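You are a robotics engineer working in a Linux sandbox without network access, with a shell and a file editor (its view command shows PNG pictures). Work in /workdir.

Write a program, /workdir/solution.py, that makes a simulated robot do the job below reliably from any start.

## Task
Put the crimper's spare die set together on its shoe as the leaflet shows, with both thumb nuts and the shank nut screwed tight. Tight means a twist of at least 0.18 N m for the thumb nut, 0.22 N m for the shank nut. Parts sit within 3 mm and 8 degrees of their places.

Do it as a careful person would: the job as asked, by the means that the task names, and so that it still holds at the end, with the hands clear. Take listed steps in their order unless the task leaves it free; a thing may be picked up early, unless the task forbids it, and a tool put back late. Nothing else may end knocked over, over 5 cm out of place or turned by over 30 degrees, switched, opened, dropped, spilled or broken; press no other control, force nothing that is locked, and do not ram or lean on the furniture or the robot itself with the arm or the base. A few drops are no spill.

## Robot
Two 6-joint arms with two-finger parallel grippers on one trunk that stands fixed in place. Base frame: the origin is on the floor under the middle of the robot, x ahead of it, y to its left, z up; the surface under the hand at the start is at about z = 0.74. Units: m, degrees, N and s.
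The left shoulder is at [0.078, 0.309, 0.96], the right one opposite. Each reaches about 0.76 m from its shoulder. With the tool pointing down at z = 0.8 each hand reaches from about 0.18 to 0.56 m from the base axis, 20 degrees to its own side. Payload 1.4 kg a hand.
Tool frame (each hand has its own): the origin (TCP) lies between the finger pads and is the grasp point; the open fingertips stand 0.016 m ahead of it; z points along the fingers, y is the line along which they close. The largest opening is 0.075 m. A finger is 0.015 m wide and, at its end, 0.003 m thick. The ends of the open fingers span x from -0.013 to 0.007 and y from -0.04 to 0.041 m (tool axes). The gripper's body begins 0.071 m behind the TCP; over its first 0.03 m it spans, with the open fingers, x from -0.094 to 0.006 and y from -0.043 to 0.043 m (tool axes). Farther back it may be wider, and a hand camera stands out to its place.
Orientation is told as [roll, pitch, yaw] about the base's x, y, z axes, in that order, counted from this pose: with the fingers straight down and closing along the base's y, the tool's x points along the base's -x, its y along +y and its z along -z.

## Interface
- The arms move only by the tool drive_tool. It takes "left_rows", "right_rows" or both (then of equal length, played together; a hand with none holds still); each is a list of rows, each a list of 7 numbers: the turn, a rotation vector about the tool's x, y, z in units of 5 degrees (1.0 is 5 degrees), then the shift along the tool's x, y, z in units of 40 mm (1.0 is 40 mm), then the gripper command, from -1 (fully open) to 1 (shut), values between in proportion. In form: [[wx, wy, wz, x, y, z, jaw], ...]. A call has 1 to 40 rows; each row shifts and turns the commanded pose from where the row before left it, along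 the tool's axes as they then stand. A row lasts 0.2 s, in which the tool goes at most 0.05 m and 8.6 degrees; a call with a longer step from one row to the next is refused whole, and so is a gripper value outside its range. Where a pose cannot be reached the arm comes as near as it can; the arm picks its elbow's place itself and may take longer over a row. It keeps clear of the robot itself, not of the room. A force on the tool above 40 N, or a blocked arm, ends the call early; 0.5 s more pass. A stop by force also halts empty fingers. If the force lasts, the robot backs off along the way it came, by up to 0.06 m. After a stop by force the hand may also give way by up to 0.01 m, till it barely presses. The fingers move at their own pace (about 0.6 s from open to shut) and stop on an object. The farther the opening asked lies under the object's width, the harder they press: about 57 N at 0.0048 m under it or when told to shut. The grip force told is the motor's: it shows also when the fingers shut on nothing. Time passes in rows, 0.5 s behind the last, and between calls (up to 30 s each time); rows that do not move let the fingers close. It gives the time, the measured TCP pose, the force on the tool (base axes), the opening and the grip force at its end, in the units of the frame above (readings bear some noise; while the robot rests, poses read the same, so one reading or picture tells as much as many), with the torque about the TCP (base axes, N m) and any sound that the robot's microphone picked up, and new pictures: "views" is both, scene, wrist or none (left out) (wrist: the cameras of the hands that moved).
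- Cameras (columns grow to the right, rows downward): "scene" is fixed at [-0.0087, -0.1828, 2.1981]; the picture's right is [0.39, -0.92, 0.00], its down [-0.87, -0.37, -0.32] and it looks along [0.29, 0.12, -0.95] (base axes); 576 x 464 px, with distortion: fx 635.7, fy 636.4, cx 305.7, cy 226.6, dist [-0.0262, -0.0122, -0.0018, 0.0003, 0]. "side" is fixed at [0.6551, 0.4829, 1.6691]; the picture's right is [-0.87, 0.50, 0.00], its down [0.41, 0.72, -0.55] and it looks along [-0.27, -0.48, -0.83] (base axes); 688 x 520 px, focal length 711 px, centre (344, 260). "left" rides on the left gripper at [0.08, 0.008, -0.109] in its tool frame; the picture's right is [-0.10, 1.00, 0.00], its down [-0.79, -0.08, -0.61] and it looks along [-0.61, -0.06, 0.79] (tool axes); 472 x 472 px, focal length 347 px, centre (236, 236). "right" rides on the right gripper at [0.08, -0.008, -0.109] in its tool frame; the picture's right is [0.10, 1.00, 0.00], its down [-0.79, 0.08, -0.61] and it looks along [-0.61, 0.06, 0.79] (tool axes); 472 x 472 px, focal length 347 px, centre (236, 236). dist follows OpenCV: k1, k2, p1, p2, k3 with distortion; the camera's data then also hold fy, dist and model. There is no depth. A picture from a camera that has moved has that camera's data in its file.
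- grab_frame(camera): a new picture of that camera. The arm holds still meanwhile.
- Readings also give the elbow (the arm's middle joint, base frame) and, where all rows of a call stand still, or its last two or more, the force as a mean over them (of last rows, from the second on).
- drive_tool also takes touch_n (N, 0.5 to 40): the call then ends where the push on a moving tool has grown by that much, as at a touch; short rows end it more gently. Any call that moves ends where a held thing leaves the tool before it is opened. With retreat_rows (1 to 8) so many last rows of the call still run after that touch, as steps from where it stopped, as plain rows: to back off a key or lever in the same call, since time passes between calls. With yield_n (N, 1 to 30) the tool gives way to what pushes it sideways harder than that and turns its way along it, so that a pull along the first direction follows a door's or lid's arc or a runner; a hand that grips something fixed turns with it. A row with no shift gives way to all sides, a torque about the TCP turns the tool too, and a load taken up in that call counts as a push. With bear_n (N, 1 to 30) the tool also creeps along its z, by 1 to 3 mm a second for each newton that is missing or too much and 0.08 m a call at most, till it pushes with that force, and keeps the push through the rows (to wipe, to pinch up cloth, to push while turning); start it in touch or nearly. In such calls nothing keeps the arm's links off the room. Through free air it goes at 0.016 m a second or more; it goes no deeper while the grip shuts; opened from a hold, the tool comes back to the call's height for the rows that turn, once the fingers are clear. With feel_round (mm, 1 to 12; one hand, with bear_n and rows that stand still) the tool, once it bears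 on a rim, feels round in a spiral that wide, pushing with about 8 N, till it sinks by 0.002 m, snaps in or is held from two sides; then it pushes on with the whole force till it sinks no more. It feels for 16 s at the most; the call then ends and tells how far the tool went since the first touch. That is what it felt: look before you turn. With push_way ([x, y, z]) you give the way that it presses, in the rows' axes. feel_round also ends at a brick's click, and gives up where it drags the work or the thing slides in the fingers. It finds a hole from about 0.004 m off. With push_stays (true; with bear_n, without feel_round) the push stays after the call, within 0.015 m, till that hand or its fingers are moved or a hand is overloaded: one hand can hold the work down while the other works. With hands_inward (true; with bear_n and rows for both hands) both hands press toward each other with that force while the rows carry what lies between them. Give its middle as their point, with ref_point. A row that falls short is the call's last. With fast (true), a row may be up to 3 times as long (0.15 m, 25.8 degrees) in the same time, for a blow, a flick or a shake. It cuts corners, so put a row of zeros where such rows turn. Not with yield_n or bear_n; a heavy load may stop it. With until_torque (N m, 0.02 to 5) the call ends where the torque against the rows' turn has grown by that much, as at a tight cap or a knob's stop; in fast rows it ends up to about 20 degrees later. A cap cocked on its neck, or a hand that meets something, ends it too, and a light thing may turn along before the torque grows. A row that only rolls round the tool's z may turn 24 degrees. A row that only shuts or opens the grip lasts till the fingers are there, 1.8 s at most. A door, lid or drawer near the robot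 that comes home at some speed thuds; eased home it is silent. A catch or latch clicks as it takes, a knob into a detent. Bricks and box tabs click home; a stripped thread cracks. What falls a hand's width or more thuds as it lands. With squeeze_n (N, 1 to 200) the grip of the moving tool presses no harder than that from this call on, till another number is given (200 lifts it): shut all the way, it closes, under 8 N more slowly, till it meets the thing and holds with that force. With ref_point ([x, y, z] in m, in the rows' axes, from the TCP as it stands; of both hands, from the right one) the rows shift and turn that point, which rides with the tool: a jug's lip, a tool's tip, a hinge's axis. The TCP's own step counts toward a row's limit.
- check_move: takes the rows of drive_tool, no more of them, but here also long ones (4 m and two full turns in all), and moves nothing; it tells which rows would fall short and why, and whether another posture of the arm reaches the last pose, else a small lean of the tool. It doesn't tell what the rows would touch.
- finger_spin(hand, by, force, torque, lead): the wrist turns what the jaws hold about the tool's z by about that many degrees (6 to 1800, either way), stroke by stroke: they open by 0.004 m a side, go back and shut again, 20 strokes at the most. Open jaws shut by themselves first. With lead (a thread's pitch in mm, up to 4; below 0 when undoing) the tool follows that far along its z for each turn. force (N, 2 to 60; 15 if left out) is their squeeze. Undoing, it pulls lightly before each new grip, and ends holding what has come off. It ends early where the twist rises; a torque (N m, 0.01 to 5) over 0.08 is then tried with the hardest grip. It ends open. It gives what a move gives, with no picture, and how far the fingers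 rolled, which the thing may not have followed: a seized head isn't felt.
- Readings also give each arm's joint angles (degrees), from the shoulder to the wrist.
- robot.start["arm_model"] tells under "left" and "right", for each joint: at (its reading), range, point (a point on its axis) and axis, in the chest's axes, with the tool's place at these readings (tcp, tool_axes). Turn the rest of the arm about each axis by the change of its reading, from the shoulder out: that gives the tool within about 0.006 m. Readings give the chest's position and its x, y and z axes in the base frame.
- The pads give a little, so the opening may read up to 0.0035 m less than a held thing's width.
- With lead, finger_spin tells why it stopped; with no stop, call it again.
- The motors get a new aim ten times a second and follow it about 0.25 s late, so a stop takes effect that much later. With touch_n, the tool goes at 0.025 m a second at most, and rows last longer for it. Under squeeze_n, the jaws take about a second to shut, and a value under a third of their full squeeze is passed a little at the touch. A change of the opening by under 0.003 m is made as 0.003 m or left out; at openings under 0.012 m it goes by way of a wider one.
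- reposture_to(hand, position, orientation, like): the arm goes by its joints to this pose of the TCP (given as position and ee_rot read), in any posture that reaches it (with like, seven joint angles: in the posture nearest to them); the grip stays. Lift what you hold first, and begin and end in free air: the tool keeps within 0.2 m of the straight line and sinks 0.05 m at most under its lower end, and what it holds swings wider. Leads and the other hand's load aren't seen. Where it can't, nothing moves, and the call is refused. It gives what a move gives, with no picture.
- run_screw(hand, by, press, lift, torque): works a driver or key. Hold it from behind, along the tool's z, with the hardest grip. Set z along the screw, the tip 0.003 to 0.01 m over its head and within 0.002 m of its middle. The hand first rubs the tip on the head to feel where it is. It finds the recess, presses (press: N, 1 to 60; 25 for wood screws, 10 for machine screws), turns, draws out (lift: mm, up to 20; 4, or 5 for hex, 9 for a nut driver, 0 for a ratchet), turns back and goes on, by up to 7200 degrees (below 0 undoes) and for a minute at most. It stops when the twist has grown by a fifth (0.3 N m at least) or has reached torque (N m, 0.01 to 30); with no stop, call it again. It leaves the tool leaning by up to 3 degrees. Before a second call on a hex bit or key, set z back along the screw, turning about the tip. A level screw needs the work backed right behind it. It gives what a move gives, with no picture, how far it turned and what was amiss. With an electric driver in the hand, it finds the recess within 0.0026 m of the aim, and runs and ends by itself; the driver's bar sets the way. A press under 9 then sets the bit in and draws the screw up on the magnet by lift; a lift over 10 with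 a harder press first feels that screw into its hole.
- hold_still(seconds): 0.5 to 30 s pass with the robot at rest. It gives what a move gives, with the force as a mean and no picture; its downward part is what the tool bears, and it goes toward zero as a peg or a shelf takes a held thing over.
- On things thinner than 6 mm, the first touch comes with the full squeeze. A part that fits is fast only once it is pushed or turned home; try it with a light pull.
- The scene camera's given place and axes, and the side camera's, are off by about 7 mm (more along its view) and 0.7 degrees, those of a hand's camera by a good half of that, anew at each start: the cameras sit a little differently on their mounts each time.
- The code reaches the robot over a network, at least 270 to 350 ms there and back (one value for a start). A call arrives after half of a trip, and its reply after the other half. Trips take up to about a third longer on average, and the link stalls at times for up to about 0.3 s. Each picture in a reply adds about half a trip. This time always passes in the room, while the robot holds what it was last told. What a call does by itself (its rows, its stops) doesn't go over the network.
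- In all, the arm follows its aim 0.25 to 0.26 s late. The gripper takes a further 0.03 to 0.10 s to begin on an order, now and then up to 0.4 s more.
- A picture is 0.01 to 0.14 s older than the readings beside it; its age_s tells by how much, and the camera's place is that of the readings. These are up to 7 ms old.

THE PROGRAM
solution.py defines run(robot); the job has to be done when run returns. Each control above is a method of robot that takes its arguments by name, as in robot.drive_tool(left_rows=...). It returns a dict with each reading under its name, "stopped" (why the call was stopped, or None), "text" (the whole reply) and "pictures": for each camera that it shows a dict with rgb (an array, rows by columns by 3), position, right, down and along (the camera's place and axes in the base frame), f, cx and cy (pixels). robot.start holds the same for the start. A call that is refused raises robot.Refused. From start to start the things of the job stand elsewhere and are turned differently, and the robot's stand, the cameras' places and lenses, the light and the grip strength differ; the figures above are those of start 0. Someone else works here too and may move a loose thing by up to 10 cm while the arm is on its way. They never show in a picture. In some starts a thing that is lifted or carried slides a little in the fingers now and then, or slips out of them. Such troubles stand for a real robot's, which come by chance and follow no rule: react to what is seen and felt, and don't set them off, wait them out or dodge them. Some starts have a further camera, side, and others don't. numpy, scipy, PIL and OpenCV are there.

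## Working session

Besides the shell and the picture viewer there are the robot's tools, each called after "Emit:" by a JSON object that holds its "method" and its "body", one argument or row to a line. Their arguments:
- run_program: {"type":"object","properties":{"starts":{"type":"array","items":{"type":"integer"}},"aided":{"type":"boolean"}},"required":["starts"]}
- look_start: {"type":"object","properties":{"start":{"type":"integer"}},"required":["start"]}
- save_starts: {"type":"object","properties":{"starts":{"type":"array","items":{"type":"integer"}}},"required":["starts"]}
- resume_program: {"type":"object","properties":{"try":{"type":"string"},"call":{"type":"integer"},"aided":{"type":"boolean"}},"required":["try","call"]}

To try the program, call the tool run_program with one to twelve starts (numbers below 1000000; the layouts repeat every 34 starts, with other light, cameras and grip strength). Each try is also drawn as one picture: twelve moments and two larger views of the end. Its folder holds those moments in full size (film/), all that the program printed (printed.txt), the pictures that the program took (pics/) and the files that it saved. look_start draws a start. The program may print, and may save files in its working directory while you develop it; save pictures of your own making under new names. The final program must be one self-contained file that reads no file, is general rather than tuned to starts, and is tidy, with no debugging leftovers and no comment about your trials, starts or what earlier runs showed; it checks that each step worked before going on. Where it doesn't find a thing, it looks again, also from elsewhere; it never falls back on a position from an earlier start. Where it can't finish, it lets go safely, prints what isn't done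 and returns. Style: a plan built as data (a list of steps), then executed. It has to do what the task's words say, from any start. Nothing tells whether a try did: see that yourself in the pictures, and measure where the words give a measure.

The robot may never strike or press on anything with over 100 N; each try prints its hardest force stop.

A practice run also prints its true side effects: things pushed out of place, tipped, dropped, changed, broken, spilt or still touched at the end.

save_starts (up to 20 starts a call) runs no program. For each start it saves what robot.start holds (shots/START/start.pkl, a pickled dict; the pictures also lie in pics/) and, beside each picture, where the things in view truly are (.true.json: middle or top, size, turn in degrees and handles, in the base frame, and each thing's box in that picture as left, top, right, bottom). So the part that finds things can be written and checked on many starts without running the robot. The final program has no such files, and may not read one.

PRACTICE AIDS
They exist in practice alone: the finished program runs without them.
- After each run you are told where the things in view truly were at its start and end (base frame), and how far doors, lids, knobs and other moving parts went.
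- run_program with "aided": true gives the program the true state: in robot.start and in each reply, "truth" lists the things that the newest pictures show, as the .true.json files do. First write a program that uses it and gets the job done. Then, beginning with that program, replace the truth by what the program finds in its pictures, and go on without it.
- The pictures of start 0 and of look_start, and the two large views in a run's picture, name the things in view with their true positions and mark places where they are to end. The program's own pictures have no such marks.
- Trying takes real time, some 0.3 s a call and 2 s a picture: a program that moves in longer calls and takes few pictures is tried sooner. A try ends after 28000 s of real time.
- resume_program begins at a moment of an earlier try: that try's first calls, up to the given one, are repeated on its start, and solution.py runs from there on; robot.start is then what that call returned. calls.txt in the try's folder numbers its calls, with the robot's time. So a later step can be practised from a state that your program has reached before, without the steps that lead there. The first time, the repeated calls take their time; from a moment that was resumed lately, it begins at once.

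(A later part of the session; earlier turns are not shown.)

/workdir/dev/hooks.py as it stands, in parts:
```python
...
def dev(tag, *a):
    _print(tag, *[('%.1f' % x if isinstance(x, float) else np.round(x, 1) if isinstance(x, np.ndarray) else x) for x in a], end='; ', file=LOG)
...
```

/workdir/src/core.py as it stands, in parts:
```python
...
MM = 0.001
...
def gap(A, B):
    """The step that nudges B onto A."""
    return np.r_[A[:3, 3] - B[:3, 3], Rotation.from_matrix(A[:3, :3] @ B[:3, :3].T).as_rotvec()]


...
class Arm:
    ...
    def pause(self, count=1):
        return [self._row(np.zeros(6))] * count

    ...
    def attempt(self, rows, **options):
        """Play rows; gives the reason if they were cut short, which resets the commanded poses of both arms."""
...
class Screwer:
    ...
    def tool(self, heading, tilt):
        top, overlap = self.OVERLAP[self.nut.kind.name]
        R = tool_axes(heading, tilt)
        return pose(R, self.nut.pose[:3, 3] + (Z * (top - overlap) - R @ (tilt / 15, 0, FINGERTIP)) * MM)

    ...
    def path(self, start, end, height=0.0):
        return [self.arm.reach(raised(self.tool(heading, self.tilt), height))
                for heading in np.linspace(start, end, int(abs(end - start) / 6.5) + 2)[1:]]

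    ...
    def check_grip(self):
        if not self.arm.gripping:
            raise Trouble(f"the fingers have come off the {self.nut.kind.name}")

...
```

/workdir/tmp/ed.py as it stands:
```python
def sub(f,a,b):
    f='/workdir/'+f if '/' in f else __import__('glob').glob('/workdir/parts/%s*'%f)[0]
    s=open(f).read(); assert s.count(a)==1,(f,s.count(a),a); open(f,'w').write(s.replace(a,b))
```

```bash
cd /workdir && cat parts/10_geometry.py parts/25_kinds.py parts/50_arm.py
```

```text
"""Put the crimper's die set together on its shoe.

The hand cameras measure every part by fitting its edges.  One Kalman filter holds those
measurements together with the errors of the arms' readings.  A planner picks hands and grips
(setting a part down in between where it has to be turned over or passed on), and each step of
PLAN is checked in a picture before the next begins.
"""
import heapq
import itertools
from contextlib import suppress
from dataclasses import dataclass, field
from functools import cached_property, partial

import cv2
import numpy as np
from scipy.spatial import ConvexHull
from scipy.spatial.transform import Rotation

MM = 0.001
DEG = np.pi / 180
TABLE = 0.74
X, Y, Z = np.eye(3)
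CHANCE = np.random.default_rng(0)


class Trouble(Exception):
    """Something did not go as meant; the step may be tried anew."""


class Lost(Trouble):
    """A part is nowhere to be seen, so it is of no use to try again."""


class Blocked(Trouble):
    """A part cannot be taken from where it lies."""


# ------------------------------------------------------------------ geometry

def rotation(vector):
    return cv2.Rodrigues(np.asarray(vector, float))[0]


def pose(R=np.eye(3), p=(0, 0, 0)):
    T = np.eye(4)
    T[:3, :3], T[:3, 3] = R, p
    return T


def turned(axis, degrees):
    return pose(rotation(axis * degrees * DEG))


def shifted(x=0.0, y=0.0, z=0.0):
    return pose(p=(x, y, z))


def invert(T):
    return pose(T[:3, :3].T, -T[:3, :3].T @ T[:3, 3])


def apply(T, points):
    return points @ T[:3, :3].T + T[:3, 3]


def nudge(T, step):
    """T shifted by step[:3] and turned about its own origin by step[3:]."""
    return pose(rotation(step[3:]) @ T[:3, :3], T[:3, 3] + step[:3])


def gap(A, B):
    """The step that nudges B onto A."""
    return np.r_[A[:3, 3] - B[:3, 3], Rotation.from_matrix(A[:3, :3] @ B[:3, :3].T).as_rotvec()]


def skew(v):
    return np.array([[0, -v[2], v[1]], [v[2], 0, -v[0]], [-v[1], v[0], 0]])


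def length(v):
    return float(np.linalg.norm(v))


def spread(mm, degrees):
    """Covariance of a pose from its standard deviations."""
    return np.diag(np.r_[np.broadcast_to(mm, 3) * MM, np.broadcast_to(degrees, 3) * DEG] ** 2)


def twice(R):
    """R acting on both halves of a step."""
    return np.kron(np.eye(2), R)


def recast(covariance, R=np.eye(3), lever=np.zeros(3)):
    """The covariance of a pose in turned axes, and for an origin that lies further out by lever."""
    A = twice(R) @ np.block([[np.eye(3), -skew(lever)], [np.zeros((3, 3)), np.eye(3)]])
    return A @ covariance @ A.T


def raised(T, mm):
    return shifted(z=mm * MM) @ T


# ------------------------------------------------------------------ kinematics

FINGERS_DOWN = np.diag([-1.0, 1.0, -1.0])
ARM_BASE = {"left": np.array([0.06, 0.3, 0.96]), "right": np.array([0.06, -0.3, 0.96])}
SHOULDER, UPPER_ARM, FOREARM, WRIST_LINK, ELBOW_KINK = 0.02, 0.264, 0.25224, 0.074, 13.761 * DEG
WRIST_TO_TOOL = np.array([0.0442, 0.0, 0.1663])
JOINT_LOW = np.array([-100, -40, 26, -88, -88, -118]) * DEG
JOINT_HIGH = np.array([100, 118, 152, 88, 88, 118]) * DEG


def backed(T, mm):
    """The tool drawn back from a part: upward, but along the faces between its fingers."""
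    way = Z - T[2, 1] * T[:3, 1]
    return shifted(*way / length(way) * mm * MM) @ T


def tool_axes(heading, tilt):
    """The tool facing along heading, with its fingers swung forward by tilt (degrees)."""
    return rotation(Z * heading * DEG) @ rotation(-Y * tilt * DEG) @ FINGERS_DOWN


def chain(side, q):
    """The tool's pose, and a point on and the direction of each joint's axis."""
    swing = rotation(Z * q[0])
    slopes = np.cumsum([q[1], q[2] - ELBOW_KINK, q[3] + ELBOW_KINK])
    links = np.c_[np.sin(slopes), np.zeros(3), np.cos(slopes)] * [[UPPER_ARM], [FOREARM], [WRIST_LINK]]
    points = ARM_BASE[side] + np.cumsum([np.zeros(3), X * SHOULDER, *links, np.zeros(3)], axis=0) @ swing.T
    wrist = swing @ rotation(Y * (slopes[2] - np.pi))
    R = wrist @ rotation(X * q[4]) @ FINGERS_DOWN @ rotation(Z * q[5])
    axes = np.array([Z, swing[:, 1], swing[:, 1], swing[:, 1], wrist[:, 0], R[:, 2]])
    return pose(R, points[5] + R @ WRIST_TO_TOOL), points, axes


def forward(side, q):
    return chain(side, q)[0]


def inverse(side, T):
    """Joint angles that put the tool at T, or None if it is too far."""
    wrist = T[:3, 3] - T[:3, :3] @ WRIST_TO_TOOL - ARM_BASE[side]
    swing = np.arctan2(wrist[1], wrist[0])
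    R = rotation(-Z * swing) @ T[:3, :3]
    lean = np.arcsin(np.clip(R[1, 2], -1, 1))
    slope = np.pi + np.arctan2(-R[0, 2], -R[2, 2])
    out = np.hypot(wrist[0], wrist[1]) - SHOULDER - WRIST_LINK * np.sin(slope)
    up = wrist[2] - WRIST_LINK * np.cos(slope)
    cosine = (out ** 2 + up ** 2 - UPPER_ARM ** 2 - FOREARM ** 2) / (2 * UPPER_ARM * FOREARM)
    if abs(cosine) > 1:
        return None
    bend = np.arccos(cosine)
    shoulder = np.arctan2(out, up) - np.arctan2(FOREARM * np.sin(bend), UPPER_ARM + FOREARM * cosine)
    elbow = bend + ELBOW_KINK
    return np.array([swing, shoulder, elbow, slope - shoulder - elbow, lean, np.arctan2(R[1, 0], R[1, 1])])


# ------------------------------------------------------------------ kinds of things

@dataclass
class Pinch:
    """A place to take a part, in its frame (mm): the fingers meet at centre, along axis."""
    centre: tuple
    axis: np.ndarray
    width: float
    depths: tuple = (8, 4)
    cost: float = 0.0
    round: bool = True


@dataclass(eq=False)
class Grip:
    """The tool's pose in a part's frame."""
    T: np.ndarray
    pinch: Pinch
    cost: float


@dataclass(eq=False)
class Kind:
    """A kind of thing.  It may rest upright or turned by one of topples; the first usual of these are common."""
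    name: str
    shape: Shape
    colours: tuple
    pinches: tuple = ()
    round: bool = False
    reversible: bool = False
    shiny: bool = False
    weight: float = 0.0
    topples: tuple = ()
    usual: int = 1

    @cached_property
    def middle(self):
        return (self.shape.corners.min(axis=0) + self.shape.corners.max(axis=0)) / 2

    @cached_property
    def radius(self):
        return np.linalg.norm(self.shape.corners - self.middle, axis=1).max()

    @property
    def large(self):
        return self.radius > 0.06

    @cached_property
    def rests(self):
        """The poses in which the part lies on a level surface, its middle over the origin; upright first."""
        poses = []
        for axis, angle in ((Y, 0), *self.topples):
            T = turned(axis, angle) @ shifted(*-self.middle)
            poses.append(shifted(z=-apply(T, self.shape.corners)[:, 2].min()) @ T)
        return poses

    @cached_property
    def grips(self):
        grips = []
        for pinch, angle, aside in itertools.product(self.pinches, range(0, 360, 5), (0, 4)):
            along = rotation(pinch.axis * angle * DEG) @ (X if pinch.axis[2] else -Z)
            R = np.c_[np.cross(pinch.axis, along), pinch.axis, along]
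            for rank, depth in enumerate(pinch.depths):
                T = pose(R, (pinch.centre - R @ (aside, 0, FINGERTIP - depth)) * MM)
                hand = apply(T, hand_at((pinch.width + 1.5) * MM))
                if not self.shape.contains(hand).any():
                    grips.append(Grip(T, pinch, pinch.cost + 0.5 * rank + 0.08 * aside))
        return grips

    def equivalents(self, T):
        """The poses in which the part looks just as it does at T."""
        if not self.round:
            poses = [T, T @ turned(Z, 180)]
        elif abs(T[2, 2]) > 0.95:
            poses = [T @ turned(Z, angle) for angle in range(0, 360, 15)]
        else:
            level = np.arctan2(T[2, 1], T[2, 0]) / DEG
            poses = [T @ turned(Z, level), T @ turned(Z, level + 180)]
        over = shifted(*2 * self.middle) @ turned(Y, 180)
        return poses + [U @ over for U in poses if self.reversible]

    def miss(self, T, upright):
        """How far the part at T is from an upright pose: aside and above in mm, and turned in degrees."""
        step = min((gap(U, upright) for U in self.equivalents(T)), key=lambda step: length(step[3:]))
        return length(step[:2]) / MM, step[2] / MM, length(step[3:5] if self.round else step[3:]) / DEG


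SHOE = Kind("shoe", SHAPES["shoe"], ("grey",))
LEAFLET = Kind("leaflet", SHAPES["leaflet"], ("grey", "wood"))
HOLDER = Kind("holder", SHAPES["holder"], ("wood",))
BOARD = Kind("board", SHAPES["board"], ("wood",))
REST = Kind("rest", SHAPES["rest"], ("wood",))
CARTON = Kind("carton", SHAPES["carton"], ("wood", "yellow", "grey"))
BLOCK = Kind("die block", SHAPES["die block"], ("grey",),
             (Pinch((0, 0, 16), X, 24, (6, 3), 0, False), Pinch((0, 0, 12), Y, 36, (6, 3), 0.3, False)),
             shiny=True, weight=1.8, topples=((X, 90), (Y, 180), (Y, 114)))
CLAMP = Kind("clamp", SHAPES["clamp"], ("grey",),
             (Pinch((0, 0, 7), Y, 28, (3.5, 2), 0, False), Pinch((0, 0, 7), X, 36, (3.5, 2), 0, False),
              Pinch((11, 0, 7), Y, 28, (2.5,), 1.2, False), Pinch((0, 7, 7), X, 36, (2.5,), 1.2, False)),
             reversible=True, weight=0.75, topples=((X, 90), (Y, 90)))
THUMB_NUT = Kind("thumb nut", SHAPES["thumb nut"], ("yellow", "wood", "grey"), (Pinch((0, 0, 10), Y, 24.6, (4, 2)),),
                 round=True, weight=0.4, topples=((Y, 180), (Y, 90)))
PIN = Kind("stop pin", SHAPES["stop pin"], ("red",), (Pinch((0, 0, 21), Y, 14, (5, 3)),),
           round=True, weight=0.1, topples=((Y, 90), (Y, 77), (Y, 180)), usual=3)
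PILLAR = Kind("pillar", SHAPES["pillar"], ("grey",), (Pinch((0, 0, 78), Y, 16, (10, 4)),),
              round=True, reversible=True, shiny=True, weight=1.4, topples=((Y, 90),))
SPRING = Kind("spring", SHAPES["spring"], ("yellow",), (Pinch((0, 0, 33), Y, 26, (10, 6)),),
              round=True, reversible=True, weight=0.4, topples=((Y, 90),))
PLATE = Kind("punch plate", SHAPES["punch plate"], ("blue",),
             (Pinch((0, 0, 8), Y, 40, (4.5, 3), 0, False),
              *(Pinch((0, 0, 18), rotation(Z * angle * DEG) @ X, 20.4, (2.3,), 4.0) for angle in range(-60, 61, 20))),
             weight=3.0, topples=((X, 20), (X, -20)), usual=3)
PUNCH = Kind("punch", SHAPES["punch"], ("grey",), (Pinch((0, 0, 42), Y, 16, (4, 2)),),
             round=True, shiny=True, weight=0.3, topples=((Y, 82), (Y, 180)))
SHANK_NUT = Kind("shank nut", SHAPES["shank nut"], ("grey",),
                 (Pinch((0, 0, 14), Y, 34, (8, 4)), Pinch((0, 0, 36), Y, 15.8, (7, 4), 0.3),
                  Pinch((0, 0, 21.5), Z, 43, (8, 4), 2.0, False)),
                 round=True, weight=0.9, topples=((Y, 91), (Y, 114), (Y, 180)), usual=3)
FIXTURES = (SHOE, LEAFLET, HOLDER, BOARD, REST, CARTON)
PARTS = (PLATE, SPRING, SPRING, PILLAR, PILLAR, SHANK_NUT, BLOCK, CLAMP, CLAMP, THUMB_NUT, THUMB_NUT, PIN, PUNCH)


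# ------------------------------------------------------------------ arms

def axes_pose(shot):
    u, _, vt = np.linalg.svd(np.c_[shot["right"], shot["down"], shot["along"]])
    return pose(u @ vt, shot["position"])


def read_pose(reply, side):
    R = Rotation.from_euler("xyz", reply[side + "_ee_rot"], degrees=True).as_matrix() @ FINGERS_DOWN
    return pose(R, reply[side + "_position"])


class Arm:
    """Drives one arm along paths of true joint angles.

    Its joints are springs with friction, so the commanded pose leads the wanted one by what friction,
    the load and any push take up, and by a trim for what the arm was last found to be off.
    """

    OPEN = 0.075
    FRICTION = np.array([0.23, 0.7, 0.42, 0.35, 0.36, 0.36]) * DEG
    STIFFNESS = np.array([80, 80, 80, 10, 10, 10.0])
    NIMBLE = np.array([0, 0, 0, 1, 1, 0])

    def __init__(self, robot, side, filter, pair):
        self.robot, self.side, self.filter, self.pair = robot, side, filter, pair
        self.reply, self.held, self.pinch, self.calibrated = robot.start, None, None, False
        self.opening, self.width = self.OPEN, robot.start[side + "_width"]
        self.joints = filter.add(Joints(side, inverse(side, read_pose(self.reply, side))), Joints.PRIOR)
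        self.camera = filter.add(Frame())
        mount = invert(read_pose(self.reply, side)) @ axes_pose(robot.start["pictures"][side])
        filter.attach(self.camera, self.joints, mount, recast(spread((3, 3, 7), 0.3), mount[:3, :3]))
        self._start_afresh()

    def _start_afresh(self):
        self.command, self.sure = read_pose(self.reply, self.side), False
        self.goal, self.lead, self.trim = self.joints.reading, np.zeros(6), np.zeros(6)

    def make_sure(self):
        """Set the commanded pose outright, so that it is known again."""
        if not self.sure:
            angles = Rotation.from_matrix(self.command[:3, :3] @ FINGERS_DOWN).as_euler("xyz", degrees=True)
            self.note(self.robot.reposture_to(hand=self.side, position=self.command[:3, 3].tolist(),
                                              orientation=angles.tolist()))
            self.sure = True

    @property
    def pose(self):
        return self.joints.pose

    @property
    def wanted(self):
        return self.joints.true(self.goal, self.joints.heading)

    @property
    def gripping(self):
        return self.width / MM > self.pinch.width - 4.5

    def solve(self, T, margin=1.0):
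        """True joint angles for the tool at T, or None if that is not within reach by margin degrees."""
        q = inverse(self.side, T)
        if q is not None:
            reading = self.joints.reading_for(q)
            if (np.minimum(reading - JOINT_LOW, JOINT_HIGH - reading) > margin * DEG).all():
                return q
        return None

    def reach(self, T):
        q = self.solve(T)
        if q is None:
            raise Trouble(f"the {self.side} arm does not reach")
        return q

    def _rows_to(self, reading, push, twist):
        """Rows that hold the arm at reading, pressing down by push (N) and turning left by twist (N m)."""
        T, points, axes = chain(self.side, reading)
        weight = self.held.kind.weight if self.held else 0.0
        torques = np.cross(axes, T[:3, 3] - points)[:, 2] * (weight - push) + axes[:, 2] * twist
        q = reading + self.FRICTION * self.lead + self.trim + torques / self.STIFFNESS
        step = gap(forward(self.side, np.clip(q, JOINT_LOW, JOINT_HIGH)), self.command)
        count = int(max(length(step[:3]) / 0.048, length(step[3:]) / (8.3 * DEG))) + 1
        self.goal = reading
        return [self._row(step / count) for _ in range(count)]

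    def _row(self, step):
        """The row for a step of the commanded pose, rounded as the robot rounds it."""
        back = self.command[:3, :3].T
        turn, shift = np.round(back @ step[3:] / DEG, 2), np.round(back @ step[:3] / MM, 1)
        self.command = self.command @ pose(rotation(turn * DEG), shift * MM)
        return [*(turn / 5).tolist(), *(shift / 40).tolist(), float(1 - 2 * self.opening / self.OPEN)]

    def rows(self, path, pace=1.0, push=0.0, twist=0.0):
        """Rows through the joint angles of path; at pace 1 the tool goes about 0.2 m a second."""
        rows = []
        for end in path:
            start = self.wanted
            step = gap(forward(self.side, end), forward(self.side, start))
            size = max(length(step[:3]) / 0.04, length(step[3:]) / (7 * DEG), max(abs(end - start)) / (8 * DEG))
            moving = abs(end - start) > 0.06 * DEG
            self.lead[moving] = self.joints.heading[moving] = np.sign(end - start)[moving]
            for q in np.linspace(start, end, int(size / pace) + 2)[1:]:
                rows += self._rows_to(self.joints.reading_for(q, self.joints.heading), push, twist)
        return rows

    def pause(self, count=1):
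        return [self._row(np.zeros(6))] * count

    def fingers(self, opening):
        self.opening = min(opening, self.OPEN)
        return self.pause()

    def relax(self):
        """Rows that stop any push and leave the arm where it is."""
        self.lead, self.trim = np.zeros(6), np.zeros(6)
        return self._rows_to(self.joints.reading, self.held.kind.weight if self.held else 0.0, 0.0)

    def attempt(self, rows, **options):
        """Play rows; gives the reason if they were cut short, which resets the commanded poses of both arms."""
        for first in range(0, len(rows), 40):
            self.note(self.robot.drive_tool(**{self.side + "_rows": rows[first:first + 40]}, views="none", **options))
            if self.reply["stopped"] or any("out of reach" in key for key in self.reply):
                for arm in self.pair:
                    arm.note(self.reply)
                    arm._start_afresh()
                return self.reply["stopped"] or "out of reach"
        return None

    def drive(self, rows, **options):
        reason = self.attempt(rows, **options)
        if reason:
            raise Trouble(f"the {self.side} arm stopped: {reason}")

    def note(self, reply):
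        self.reply, self.width = reply, reply[self.side + "_width"]
        reading = inverse(self.side, read_pose(reply, self.side))
        self.filter.moved(self.joints, self.joints.reading if reading is None else reading)

    def move(self, path, pace=1.0, learn=0.0):
        """Go through free air, and add the share learn of what the arm is then off to the trim."""
        self.drive(self.rows(path, pace) + self.pause())
        self.trim = np.clip(self.trim + learn * (self.goal - self.joints.reading), -2.5 * DEG, 2.5 * DEG)

    @property
    def tip(self):
        """The point that is steered, in the tool's frame: the foot of what is held, or else the TCP."""
        return self.held.T[:3, 3] if self.held else np.zeros(3)

    def inch(self, shift):
        """Shift the tip a little on the level, by the joints that stick least."""
        T, points, axes = chain(self.side, self.joints.q)
        levers = np.cross(axes, apply(T, self.tip) - points)[:, :2].T
        step = self.NIMBLE * (np.linalg.pinv(levers * self.NIMBLE) @ shift)
        turning = (step * self.lead <= 0) & (abs(step) > 0.05 * DEG)
        self.trim = np.where(turning, self.joints.reading + step - self.goal, self.trim + 0.8 * step)
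        self.lead[turning] = self.joints.heading[turning] = np.sign(step)[turning]
        self.drive(self._rows_to(self.goal, 0.0, 0.0) + self.pause())

    def picture(self):
        """A picture with the fingers masked; the first ones tell how the camera sits on the hand."""
        picture = Picture(self.robot.grab_frame(camera=self.side)["pictures"][self.side])
        if not self.calibrated:
            match = picture.locate(fingers_shape(self.width), *self.filter.expect(self.joints, self.camera))
            self.calibrated = match.support > 0.68
            if self.calibrated:
                self.filter.update(self.joints, self.camera, match)
        picture.free = ~picture.silhouette(fingers_shape(self.width), invert(self.camera.T), 2)
        return picture
```

```bash
cd /workdir && cat parts/60_world.py parts/70_planner.py parts/78_scout.py dev/hooks.py
```

```text
# ------------------------------------------------------------------ the world

class Thing(Frame):
    """A thing that was seen keeps its last pose when it is no longer known to be there."""

    def __init__(self, kind, T=np.eye(4)):
        super().__init__()
        self.kind, self.shape, self.T, self.match = kind, kind.shape, T, None
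        self.seen = self.known = self.seated = self.given_up = False

    @property
    def middle(self):
        return apply(self.pose, self.kind.middle)


class World:
    """The things on the table, all placed in the shoe's frame, and the cameras that look at them."""

    SKIDS = (spread((0.05, 0.05, 0), (0, 0, 0.05)), spread((3, 3, 0), (0, 0, 3)))
    SHIFTS = (spread((0.08, 0.08, 0.05), 0.08), spread((3, 3, 1.5), (3, 3, 8)))
    SLIDES = (spread((0.3, 0.05, 0.3), (0.2, 0.7, 0.2)), spread((3, 0.1, 3), (1.5, 6, 1.5)), spread((7, 0.5, 7), (5, 20, 5)))

    def __init__(self, robot):
        self.robot, self.filter, self.arms = robot, Filter(), []
        self.arms.extend(Arm(robot, side, self.filter, self.arms) for side in ARM_BASE)
        self.things = [self.filter.add(Thing(kind)) for kind in FIXTURES + PARTS]
        self.shoe = self.things[0]
        self.scene = self.filter.add(Frame())
        self.filter.attach(self.scene, None, axes_pose(robot.start["pictures"]["scene"]), spread(9, 0.7))

    def all(self, kind):
        return [thing for thing in self.things if thing.kind is kind]

    def known(self, kinds):
        return [thing for thing in self.things if thing.kind in kinds and thing.known]

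    def missing(self, kinds):
        return [thing for thing in self.things if thing.kind in kinds and not thing.known]

    def loose(self):
        return [part for part in self.known(PARTS) if not part.seated]

    def terrain(self, without=(), more=()):
        left_out = [*without, *(arm.held for arm in self.arms)]
        return Terrain([thing for thing in self.things if thing.seen and thing not in left_out] + list(more))

    def put(self, thing, T, covariance):
        """Note that thing lies at T in the base frame."""
        parent = None if thing is self.shoe else self.shoe
        back = invert(parent.pose) if parent else np.eye(4)
        if thing.kind.round:
            spinless = np.eye(6) - np.outer(np.r_[0, 0, 0, T[:3, 2]], np.r_[0, 0, 0, T[:3, 2]])
            covariance = spinless @ covariance @ spinless
        self.filter.attach(thing, parent, back @ T, recast(covariance, back[:3, :3]))
        thing.seen, thing.known, thing.given_up = True, True, False

    def in_front_of(self, shape, T, camera, besides=None):
        """The known things that may hide a shape at T from the camera, with their poses before it."""
        def cone(shape, T):
            corners = apply(T, shape.corners)
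            middle = corners.mean(axis=0)
            radius = np.linalg.norm(corners - middle, axis=1).max()
            return middle / length(middle), np.arcsin(min(1.0, radius / length(middle)))

        back, (way, angle), others = invert(camera.pose), cone(shape, T), []
        for thing in self.things:
            if thing.known and thing is not besides:
                other_way, other_angle = cone(thing.shape, back @ thing.pose)
                if np.arccos(np.clip(way @ other_way, -1, 1)) < angle + other_angle:
                    others.append((thing.shape, back @ thing.pose))
        return others

    def _slacks(self, thing):
        """How far a thing may have moved in its parent's frame since it was last seen, the likeliest first."""
        if thing is self.shoe:
            return [np.zeros((6, 6))]
        if thing.kind in FIXTURES:
            return self.SKIDS
        if thing.parent is self.shoe:
            shifts = self.SHIFTS[:1] if thing.seated else self.SHIFTS
            return [recast(shift, lever=-thing.T[:3, :3] @ thing.kind.middle) for shift in shifts]
        return [recast(slide, lever=thing.T[:3, 3] - Z * 0.01) for slide in self.SLIDES]

    def measure(self, thing, picture, camera):
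        """Fit a known thing in a picture and learn from that; one that plainly is not there is no longer known."""
        T, covariance = self.filter.expect(thing, camera)
        while thing.shape.roughness * MM * picture.focal[0] > 1.4 * max(length(apply(T, thing.kind.middle)), 0.1):
            picture = picture.halved
        others = self.in_front_of(thing.shape, T, camera, thing)
        shown, best = len(picture.visible(thing.shape, T, others)), None
        if shown < 20:
            return
        for slack in self._slacks(thing):
            doubt = covariance + recast(slack, T[:3, :3] @ thing.T[:3, :3].T)
            match = picture.locate(thing.shape, T, doubt, others)
            miss = gap(match.T, T)
            if (match.count >= 15 and match.support > (thing.match.support + 0.1 if thing.match else 0.5)
                    and miss @ np.linalg.solve(doubt + spread(0.3, 0.3), miss) < 30):
                thing.match, best = match, slack
                if match.support > 0.72:
                    break
        if thing.match:
            self.filter.loosen(thing, best)
            self.filter.update(thing, camera, thing.match)
        elif thing.parent is self.shoe and not thing.seated and T[2, 3] < 0.35:
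            thing.known = shown < 0.6 * len(thing.shape.outline(invert(T)[:3, 3]))

    def look(self, arm):
        """Take a picture and measure everything known that it shows, the largest things first."""
        picture, back = arm.picture(), invert(arm.camera.pose)
        shown = {}
        for thing in self.things:
            thing.match = None
            if thing.known and thing.kind is not LEAFLET and length(apply(back, thing.middle)) < 0.5:
                shown[thing] = len(picture.visible(thing.shape, back @ thing.pose)) * thing.shape.spacing
        for thing in sorted(shown, key=lambda thing: -shown[thing] * (3 if thing is self.shoe else 1)):
            if shown[thing]:
                self.measure(thing, picture, arm.camera)
        return picture

    def overview(self):
        return Picture(self.robot.grab_frame(camera="scene")["pictures"]["scene"])


# ------------------------------------------------------------------ planning

@dataclass(eq=False)
class Seat:
    """A place for a part: at T in the frame of a thing.

    The part is clear of everything entry mm above it and counts as in below sunk mm.  It may be let go
    at the heights in drops, and has to be centred to within play mm.
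    """
    on: Thing
    T: np.ndarray
    entry: float = 0.0
    sunk: float = np.inf
    drops: tuple = (0,)
    play: float = 2.0

    @property
    def pose(self):
        return self.on.pose @ self.T


@dataclass
class Hold:
    """One way for an arm to have a part in its fingers at one place; turn is one of the part's symmetries."""
    cost: float
    arm: Arm
    grip: Grip
    turn: np.ndarray
    opening: float
    drop: float


class Planner:
    """Finds the cheapest series of picks and placings that takes a part to its seat.

    After failed tries the costs are blurred, so that other ways get their turn.
    """

    CRAMPED = {2: 2.5, 3: 1.2, 5: 0.4, 8: 0.1}
    REGRIP = 3.0
    SPOTS = ((0.34, 0.0), (0.36, -0.22), (0.36, 0.22))

    def __init__(self, world, part, failures=0, without=(), more=()):
        self.world, self.part, self.kind = world, part, part.kind
        self.terrain = world.terrain([part, *without], more)
        self.blur, self.random = min(failures, 3), np.random.default_rng(failures)

    @staticmethod
    def strain(arm, q):
        """What it costs to work near the end of a joint's range or with a straight elbow."""
        reading = arm.joints.reading_for(q)
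        slack = np.minimum(reading - JOINT_LOW, JOINT_HIGH - reading) / DEG
        return (np.maximum(0, 1 - slack / (12, 12, 34, 10, 12, 15)) ** 2).sum() * 8

    def grazes(self, T, grip, hand):
        """Whether a hand on its way to a grip would touch the part itself, which lies at T."""
        far = (invert(T) @ backed(T @ grip.T, 5000))[:3, 3]
        return self.kind.shape.hides(far, apply(grip.T, hand), MM).any()

    def holds(self, T, gaps, rise, drops=(0,), care=1.0, grips=None, arms=None):
        """For each arm and grip, the best way to hold the part at T and to rise from there."""
        tries = {}
        for part, grip in itertools.product(self.kind.equivalents(T), grips or self.kind.grips):
            tool = part @ grip.T
            tilt = np.arctan2(-tool[2, 0], -tool[2, 2]) / DEG
            if -45 < tilt < 72 and abs(tool[2, 1]) < 0.6:
                for arm in arms or self.world.arms:
                    q = arm.solve(tool, 3)
                    if q is not None:
                        cost = care * ((tilt - 5) / 40) ** 2 + self.strain(arm, q) + 0.1 * q[5] ** 2 + grip.cost / 2
                        tries.setdefault((arm, grip), []).append((cost + self.blur * self.random.random(), part))
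        holds = {}
        for (arm, grip), entries in tries.items():
            best = None
            for (cost, part), drop in itertools.product(sorted(entries, key=lambda entry: entry[0]), drops):
                cost += 0.1 * drop
                risen = None if best and cost >= best.cost else arm.solve(raised(part @ grip.T, rise), 3)
                if risen is None:
                    continue
                cost += 0.25 * self.strain(arm, risen)
                q = arm.solve(raised(part @ grip.T, drop))
                for spare in gaps if q is not None else ():
                    opening = (grip.pinch.width + 2 * spare) * MM
                    room = self.terrain.room(arm.side, q, hand_at(opening))
                    total = cost + self.CRAMPED.get(room, 0) + 0.2 * (gaps[0] - spare)
                    if room and (not best or total < best.cost) and (grips or not self.grazes(part, grip, hand_at(opening))):
                        best = Hold(total, arm, grip, invert(T) @ part, opening, drop)
            if best:
                holds[arm, grip] = best
        return holds

    def picks(self):
        return self.holds(self.part.pose, (9, 5.5, 3.5), 45)

    def placings(self, seat, **choice):
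        return self.holds(seat.pose, (8, 5, 3), seat.entry + 30, seat.drops, 2 if seat.entry else 1, **choice)

    def free_seats(self):
        """Poses in which the part could be laid down on free table."""
        shoe = self.world.shoe.pose
        x, y = np.mgrid[-0.4:0.4:0.01, -0.17:0.05:0.01]
        points = apply(shoe, np.c_[x.ravel(), y.ravel(), np.zeros(x.size)])
        crowding = sum(self.terrain.height(points + offset * reach, 32) > TABLE + MM
                       for offset in BALL[BALL[:, 2] == 0] for reach in (0.005, 0.04, 0.07))
        for spot, rest in itertools.product(self.SPOTS, self.kind.rests[:2 if self.kind.round else 1]):
            places = points[np.argsort(np.linalg.norm(points[:, :2] - spot, axis=1) + 0.02 * crowding)[:150]]
            alike = self.kind.round and abs(rest[2, 2]) > 0.95
            for yaw in range(0, 1 if alike else 360 if self.kind.round else 180, 30):
                skin = apply(turned(Z, yaw) @ rest, self.kind.shape.points)
                free = (place for place in places if self.terrain.height(skin + place, 12).max() < TABLE + MM)
                for place in itertools.islice(free, 1):
                    yield Seat(self.world.shoe, invert(shoe) @ shifted(*place) @ turned(Z, yaw) @ rest)

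    def placing(self, arm, seat):
        """The seat and the hold for the part as it now sits in the fingers; free table if seat cannot be reached."""
        grips = [Grip(invert(self.part.T), arm.pinch, 0.0)]
        for seats in ([seat] if seat else [], self.free_seats()):
            options = [(each, hold) for each in seats for hold in self.placings(each, grips=grips, arms=[arm]).values()]
            if options:
                return min(options, key=lambda option: option[1].cost)
        raise Trouble(f"no place to put the {self.kind.name} down")

    def first_transfer(self, goal):
        """The first pick of the best series to goal (to some other free place without one), and where it leads."""
        picks, last = self.picks(), self.placings(goal) if goal else {}
        queue, order = [], itertools.count()

        def extend(cost, picks, seat, places, first):
            keys = [key for key in picks if key in places]
            if keys:
                key = min(keys, key=lambda key: picks[key].cost + places[key].cost)
                heapq.heappush(queue, (cost + picks[key].cost + places[key].cost, next(order), seat,
                                       first or (picks[key], seat)))

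        extend(0.0, picks, goal, last, None)
        if queue and queue[0][0] < min(hold.cost for hold in picks.values()) + self.REGRIP + 1:
            return queue[0][3]
        stops = {seat: self.placings(seat) for seat in (self.free_seats() if picks and (last or not goal) else ())
                 if goal or length(gap(seat.pose, self.part.pose)[:2]) > 0.08}
        for seat, places in stops.items():
            extend(self.REGRIP, picks, seat, places, None)
        while queue:
            cost, _, seat, first = heapq.heappop(queue)
            if seat is goal or not goal:
                return first
            if seat in stops:
                picks = stops.pop(seat)
                extend(cost, picks, goal, last, first)
                for other, places in stops.items():
                    extend(cost + self.REGRIP, picks, other, places, first)
        raise Blocked(f"no way to take the {self.kind.name} to its place")


def in_the_way(world, part, goal, staying):
    """A loose part, not one of staying, that has to be moved before part can get to goal."""
    ends = [part.middle, goal.pose[:3, 3]] if goal else [part.middle]
    others = sorted((other for other in world.loose() if other not in staying),
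                    key=lambda other: min(length(other.middle - end) for end in ends))
    for count, other in enumerate(others, 1):
        with suppress(Blocked):
            Planner(world, part, without=others[:count]).first_transfer(goal)
            return other
    return None


def walled_in(world, part, ghosts):
    """Whether a part would be much harder to pick up with the ghosts of other parts in their places."""
    def cost(more):
        return min((hold.cost for hold in Planner(world, part, 0, world.loose(), more).picks().values()), default=99)

    later = cost(ghosts)
    return later > 3 and later > cost(()) + 2


class Scout:
    """Moves the arms about and looks for things."""

    NEAR = (0.2, 0.25, 0.31, 0.38, 0.45)

    def __init__(self, robot):
        self.world = World(robot)
        self.busy, self.margin = list(self.world.arms), 32

    @property
    def floor(self):
        """An empty hand travels above the parts, in case one of them is not where it was."""
        return TABLE + (0.12 if self.world.missing(PARTS) else 0.055)

    def follow(self, arm, q):
        if not arm.held:
            arm.make_sure()
        arm.trim = np.zeros(6)
        arm.move(route(arm, self.world.terrain(), q, self.margin, 0.0 if arm.held else self.floor))

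    def park(self, besides=None):
        for arm in [arm for arm in self.busy if arm is not besides]:
            self.follow(arm, np.array([80 if arm.side == "left" else -80, 0, 100, 76, 0, 0]) * DEG)
            self.busy.remove(arm)

    def travel(self, arm, q):
        """Go to q through free air, with the other arm out of the way."""
        self.park(besides=arm)
        self.busy = [arm]
        self.follow(arm, q)

    def view(self, target, arms=None, distances=NEAR, avoid=()):
        """Look at a point from close by; gives the finder for that picture and the tool's pose."""
        arm, q = viewpoint(self.world.terrain(), target, arms or self.world.arms, distances, self.margin, self.floor, avoid)
        self.travel(arm, q)
        if arm.opening < Arm.OPEN:
            arm.drive(arm.fingers(Arm.OPEN) + arm.pause(3))
        return Finder(self.world, self.world.look(arm), arm.camera), arm.pose

    def lookouts(self):
        """Finders for pictures of the whole bench: from the scene camera, then from each raised hand."""
        self.park()
        yield Finder(self.world, self.world.overview(), self.world.scene)
        for arm, tilt in itertools.product(self.world.arms, (35, 55)):
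            inward = -1 if arm.side == "left" else 1
            self.travel(arm, arm.reach(pose(tool_axes(20 * inward, tilt), (0.36, -0.15 * inward, 1.08))))
            yield Finder(self.world, arm.picture(), arm.camera)

    def survey(self):
        """Find the shoe and what else is fixed, and let each arm learn its errors on the shoe."""
        world = self.world
        for finder in self.lookouts():
            finder.discover([SHOE], 0.6)
            if world.shoe.known:
                finder.discover([LEAFLET], 0.45)
                finder.discover_large()
            if not world.missing([SHOE, LEAFLET]):
                break
        if not world.shoe.known:
            raise Trouble("the shoe is not to be seen")
        for arm in world.arms:
            earlier = []
            while len(earlier) < 2 or len(earlier) < 5 and not (arm.calibrated and world.shoe.match):
                earlier.append(self.view(world.shoe.middle, [arm], self.NEAR[1 if earlier else 2:], earlier)[1])
            if not (arm.calibrated and world.shoe.match):
                raise Trouble(f"the {arm.side} hand's camera does not make out the shoe")
        self.margin = 20

    def places_to_search(self, effort):
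        """Where the missing parts were, what the scene camera cannot explain, and at last the whole bench."""
        world = self.world
        yield from [thing.middle for thing in world.missing(PARTS) if thing.seen]
        self.park()
        leads = Finder(world, world.overview(), world.scene, effort > 0).leads()
        yield from sorted(leads, key=lambda place: place[1])
        yield from [holder.middle + 0.04 * Z for holder in world.known([HOLDER]) if world.missing([PILLAR])]
        if effort > 1:
            for x, y in itertools.product(np.arange(-0.6, 0.61, 0.12), np.arange(-0.15, 0.3, 0.1)):
                yield apply(world.shoe.pose, np.array([x, y, 0.015]))

    def explained(self, place):
        return any(np.linalg.norm((apply(thing.pose, thing.shape.points) - place)[:, :2], axis=1).min() < 5 * MM
                   for thing in self.world.known([REST, *PARTS]))

    def search(self, needed):
        """Look about until every part is known, from new sides and less strictly in each round.

        A part that cannot be found is not looked for again until its kind is needed.
        """
        world, earlier = self.world, []

        def sought():
            return [part for part in world.missing(PARTS) if part.kind is needed or not part.given_up]

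        for effort, trust in enumerate((0.6, 0.55, 0.51)):
            looked, places = [], self.places_to_search(effort)
            while sought() and (place := next(places, None)) is not None:
                if effort == 0 and self.explained(place) or any(length(place - other) < 0.03 for other in looked):
                    continue
                looked.append(place)
                try:
                    finder, tool = self.view(place, avoid=[T for where, T in earlier if length(where - place) < 0.05])
                except Trouble:
                    continue
                earlier.append((place, tool))
                finder.thorough = effort > 0 or any(part.seen for part in sought())
                finder.discover_large()
                finder.discover_pillars()
                finder.discover(PARTS, trust)
        for part in sought():
            part.given_up = True

    def inspect(self, part):
        """Make sure of a part from close by; one that fits poorly is forgotten, to be found afresh."""
        earlier = []
        while part.known and len(earlier) < 3:
            earlier.append(self.view(part.middle, avoid=earlier)[1])
            if part.match and part.match.support > 0.62 - 0.04 * len(earlier):
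                return
        part.known = False
        raise Trouble(f"the {part.kind.name} is not where it was")
# ---- development hooks (never part of the final program)
import sys, pickle, time, traceback
sys.path.insert(0, '/workdir/src')
import show
np.set_printoptions(linewidth=220, suppress=True, precision=2)
LOG = open('dev.txt', 'w', buffering=1)
_print = print
def print(*a, **k):
    _print('\n[%d]' % Spy.me.n, *a, file=LOG)
    if not str(a[0]).startswith('done'): _print('[%d]' % Spy.me.n, *a, **k)
class Spy:
    def __init__(s, robot):
        Spy.me = s; s._r = robot; s.start = robot.start; s.Refused = robot.Refused; s.n = 0; s.t = 0; s.log = open('log.pkl', 'wb'); pickle.dump(('start', {}, {k: v for k, v in robot.start.items() if k != 'pictures'}), s.log)
    def __getattr__(s, name):
        f = getattr(s._r, name)
        def call(**kw):
            r = f(**kw); s.n += 1; s.t = r.get('t', s.t)
            pickle.dump((name, kw, {k: v for k, v in r.items() if k != 'pictures'}), s.log); s.log.flush()
            odd = {k: v for k, v in r.items() if k not in ('t', 'text', 'pictures', 'truth', 'taken', 'stopped') and not k.endswith(('_position', '_ee_rot', '_contact_force', '_wrist_torque', '_width', '_grip_force', 'joint angles', '_elbow', 'mean force', 'z of')) and not k.startswith(('chest', 'stop'))}
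            if r.get('stopped') or odd: _print('\n   !! call', s.n, name, (r.get('stopped') or '')[:90], odd, file=LOG)
            return r
        return call
SNAPS = []
def snapshot(world, picture, camera, side):
    back = invert(camera.pose); n = world.robot.n
    items = [(t.shape, back @ t.pose, (0, 255, 0) if t.match else (255, 0, 255) if t.known else (255, 0, 0), world.in_front_of(t.shape, back @ t.pose, camera, t)) for t in world.things if t.seen]
    im = show.draw(picture, items, 2, flip=side != 'scene', text='%d %s' % (n, side))
    cv2.imwrite('ov_%04d.jpg' % n, im[..., ::-1], [1, 80])
    snap = dict(n=n, side=side, camera=camera.pose, mount=camera.T, width=next((a.width for a in world.arms if a.side == side), 0), things=[(t.kind.name, t.known, t.pose, t.match.support if t.match else None) for t in world.things], seated=[t.seated for t in world.things], held=[t.parent not in (None, world.shoe) for t in world.things])
    with open('snaps.pkl', 'ab') as f: pickle.dump(snap, f)
_look = World.look
def look_and_draw(self, arm):
    before = [t.known for t in self.things]
    picture = _look(self, arm); snapshot(self, picture, arm.camera, arm.side)
    for t, k in zip(self.things, before):
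        if k and not t.known: dev('\n[%d] FORGOT' % self.robot.n, t.kind.name)
    return picture
World.look = look_and_draw
_discover = Finder.discover
def discover_and_draw(self, kinds, support):
    before = [t.known for t in self.world.things]; _discover(self, kinds, support)
    if before != [t.known for t in self.world.things]:
        snapshot(self.world, self.picture, self.camera, next((a.side for a in self.world.arms if a.camera is self.camera), 'scene'))
Finder.discover = discover_and_draw
U6 = np.repeat([MM, DEG], 3)
def dev(tag, *a):
    _print(tag, *[('%.1f' % x if isinstance(x, float) else np.round(x, 1) if isinstance(x, np.ndarray) else x) for x in a], end='; ', file=LOG)
def dev_find(finder, find, thing, trust):
    T = finder.camera.pose @ find.match.T
    if find.trust > trust - 0.07: _print('\n[%d] %s %s %.2f/%.2f at %s tilt %.0f' % (Spy.me.n, 'FOUND' if thing and find.trust > trust else 'weak ' if thing else 'extra', find.kind.name, find.trust, find.match.support, np.round(apply(T, find.kind.middle), 3).tolist(), np.degrees(np.arccos(np.clip(T[2, 2], -1, 1)))), end=' ', file=LOG)
def dev_plan(w, part, hold, direct):
    arm = hold.arm
    if arm.held: dev('\n[%d] place' % Spy.me.n, 'direct' if direct else 'via', 'cost', float(hold.cost), 'drop', hold.drop, 'width', arm.width / MM, 'slid', gap(part.T, w.nominal) / U6)
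    else:
        tool = part.pose @ hold.turn @ hold.grip.T; w.nominal = invert(hold.grip.T)
        dev('\n[%d] t=%d PICK' % (Spy.me.n, Spy.me.t), part.kind.name, arm.side, 'direct' if direct else 'via', 'tilt %.0f' % (np.arctan2(-tool[2, 0], -tool[2, 2]) / DEG), 'cost', float(hold.cost), 'opening', hold.opening / MM)
_run = run
PROFILE = False
cv2.setNumThreads(1)
def run(robot):
    import cProfile; t = time.process_time(); pr = cProfile.Profile() if PROFILE else None
    if pr: pr.enable()
    _run(Spy(robot)); _print('cpu %.0f' % (time.process_time() - t))
    if pr: pr.dump_stats('prof')
```

```bash
cd /workdir && ls runs | tail -8; grep -o "end [-0-9.]* [0-9.]* \[[^]]*\] [-0-9.]*" runs/031_start0/dev.txt | awk '{print $NF}' | tr '\n' ' '; echo; grep -o "end [-0-9.]* [0-9.]* \[[^]]*\] [-0-9.]*" runs/031_start13/dev.txt | awk '{print $NF}' | tr '\n' ' '; cat tmp/lg.py; cat build.py
```

```text
026_start66
027_start13
028_start0
029_start0
030_start0
030_start13
031_start0
031_start13
7.8 2.0 3.9 4.5 5.6 1.5 7.1 1.8 2.7 4.5 5.3 9.4 -1.6 17.9 15.7 -2.2 14.0 18.0 13.0 2.0 18.0 30.0 -1.0 2.0 
6.8 0.5 -4.1 4.3 -7.0 -4.7 2.9 31.0 0.1 -8.8 13.3 -0.8 40.8 1.1 import sys,re,glob
d=glob.glob('/workdir/runs/%s_start%s'%tuple(sys.argv[1].split('_')))[0]
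t=open(d+'/dev.txt').read(); t=re.sub(r"\n   !! call \d+ \w+  \{'stops so far[^}]*\}\n",'',t); t=re.sub(r'\n+','\n',t); t=re.sub(r'\[ +','[',t); t=re.sub(r' +',' ',t)
t=re.sub(r'; the commanded pose[ a-z]*','',t).replace('(the readings are from after the stop)','')
t=re.sub(r"\n !! call (\d+) drive_tool stopped in row (\d+) \(\w+ hand\): the torque grew[^\n]*\n",r' T\2 ',t)
t=re.sub(r'; ([wu]) -?[\d.]+ (-?\d+)\.\d',r' \1\2',t)
a,b=(int(sys.argv[2]),int(sys.argv[3])) if len(sys.argv)>3 else (0,10**9); w=int(sys.argv[4]) if len(sys.argv)>4 else 400; n=0
skip=sys.argv[5] if len(sys.argv)>5 else None
for l in t.split('\n'):
    m=re.match(r'\[(\d+)\]| !! call (\d+)',l)
    if m: n=int(m.group(1) or m.group(2))
    if a<=n<=b and not (skip and re.match(skip,l)): print(l[:w])
"""Joins parts/*.py into solution.py (and core.py for offline tests); an optional dev tail is appended to solution.py only."""
import glob, sys
text = ''.join(open(f).read() for f in sorted(glob.glob('/workdir/parts/*.py')))
open('/workdir/src/core.py', 'w').write(text)
for tail in sys.argv[1:]:
    text += '\n\n' + open(tail).read()
open('/workdir/solution.py', 'w').write(text)
import builtins, symtable
top = symtable.symtable(text, 'solution.py', 'exec')
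defined = {s.get_name() for s in top.get_symbols() if s.is_assigned() or s.is_imported() or s.is_namespace()} | set(dir(builtins))
used = set()
def walk(t):
    for s in t.get_symbols():
        if s.is_global() and s.is_referenced():
            used.add(s.get_name())
            if s.get_name() not in defined and not s.get_name().startswith('__'): print('UNDEFINED', s.get_name(), 'in', t.get_name())
    for c in t.get_children(): walk(c)
walk(top)
if len(sys.argv) == 1 and 'def run(' in text: print('unused:', sorted(defined - used - set(dir(builtins))))
```

```bash
cd /workdir && cat > tmp/e1.py <<'EOF'
import sys; sys.path.insert(0,'/workdir/tmp')
from ed import sub
sub('85', '''        arm = self.arm
        stopped = arm.attempt(rows + arm.rows(self.path(start, self.last), 1.0, 1.0) + arm.pause(),
                              squeeze_n=40, until_torque=0.25)
        dev('end', self.heading, arm.width / MM, gap(arm.pose, self.tool(self.heading, self.tilt))[:3] / MM, self.twist * 100)
        self.check_grip()
        return bool(stopped) or self.twist > self.DRAG
''', '''        arm = self.arm
        for end in [end for end in (self.last + 13, self.last) if end < start]:
            stopped = arm.attempt(rows + arm.rows(self.path(start, end), 1.0, 1.0) + arm.pause(),
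                                  squeeze_n=40, until_torque=0.25)
            dev('end', self.heading, arm.width / MM, gap(arm.pose, self.tool(self.heading, self.tilt))[:3] / MM, self.twist * 100)
            self.check_grip()
            if stopped or self.twist > self.DRAG:
                return True
            rows, start = [], end
        return False
''')
sub('85', '''"""After these rows, turn from heading start to the end of the sweep; tells whether the nut held back."""''',
 '''"""After these rows, turn from heading start to the end of the sweep; tells whether the nut held back.

        The twist is read twice, as it dips each time the fingers slip over a corner of a tight nut.
        """''')
sub('85', "(23, 11)}, 6, 0.15", "(23, 11)}, 6, 0.14")
sub('85', "< 0.6 * self.DRAG", "< 0.65 * self.DRAG")
sub('90', "torque=0.42", "torque=0.55")
sub('90', "torque=0.36", "torque=0.37")
EOF
python tmp/e1.py && python build.py dev/hooks.py && cp -r parts tmp/parts_032
```

```text
(no output)
```

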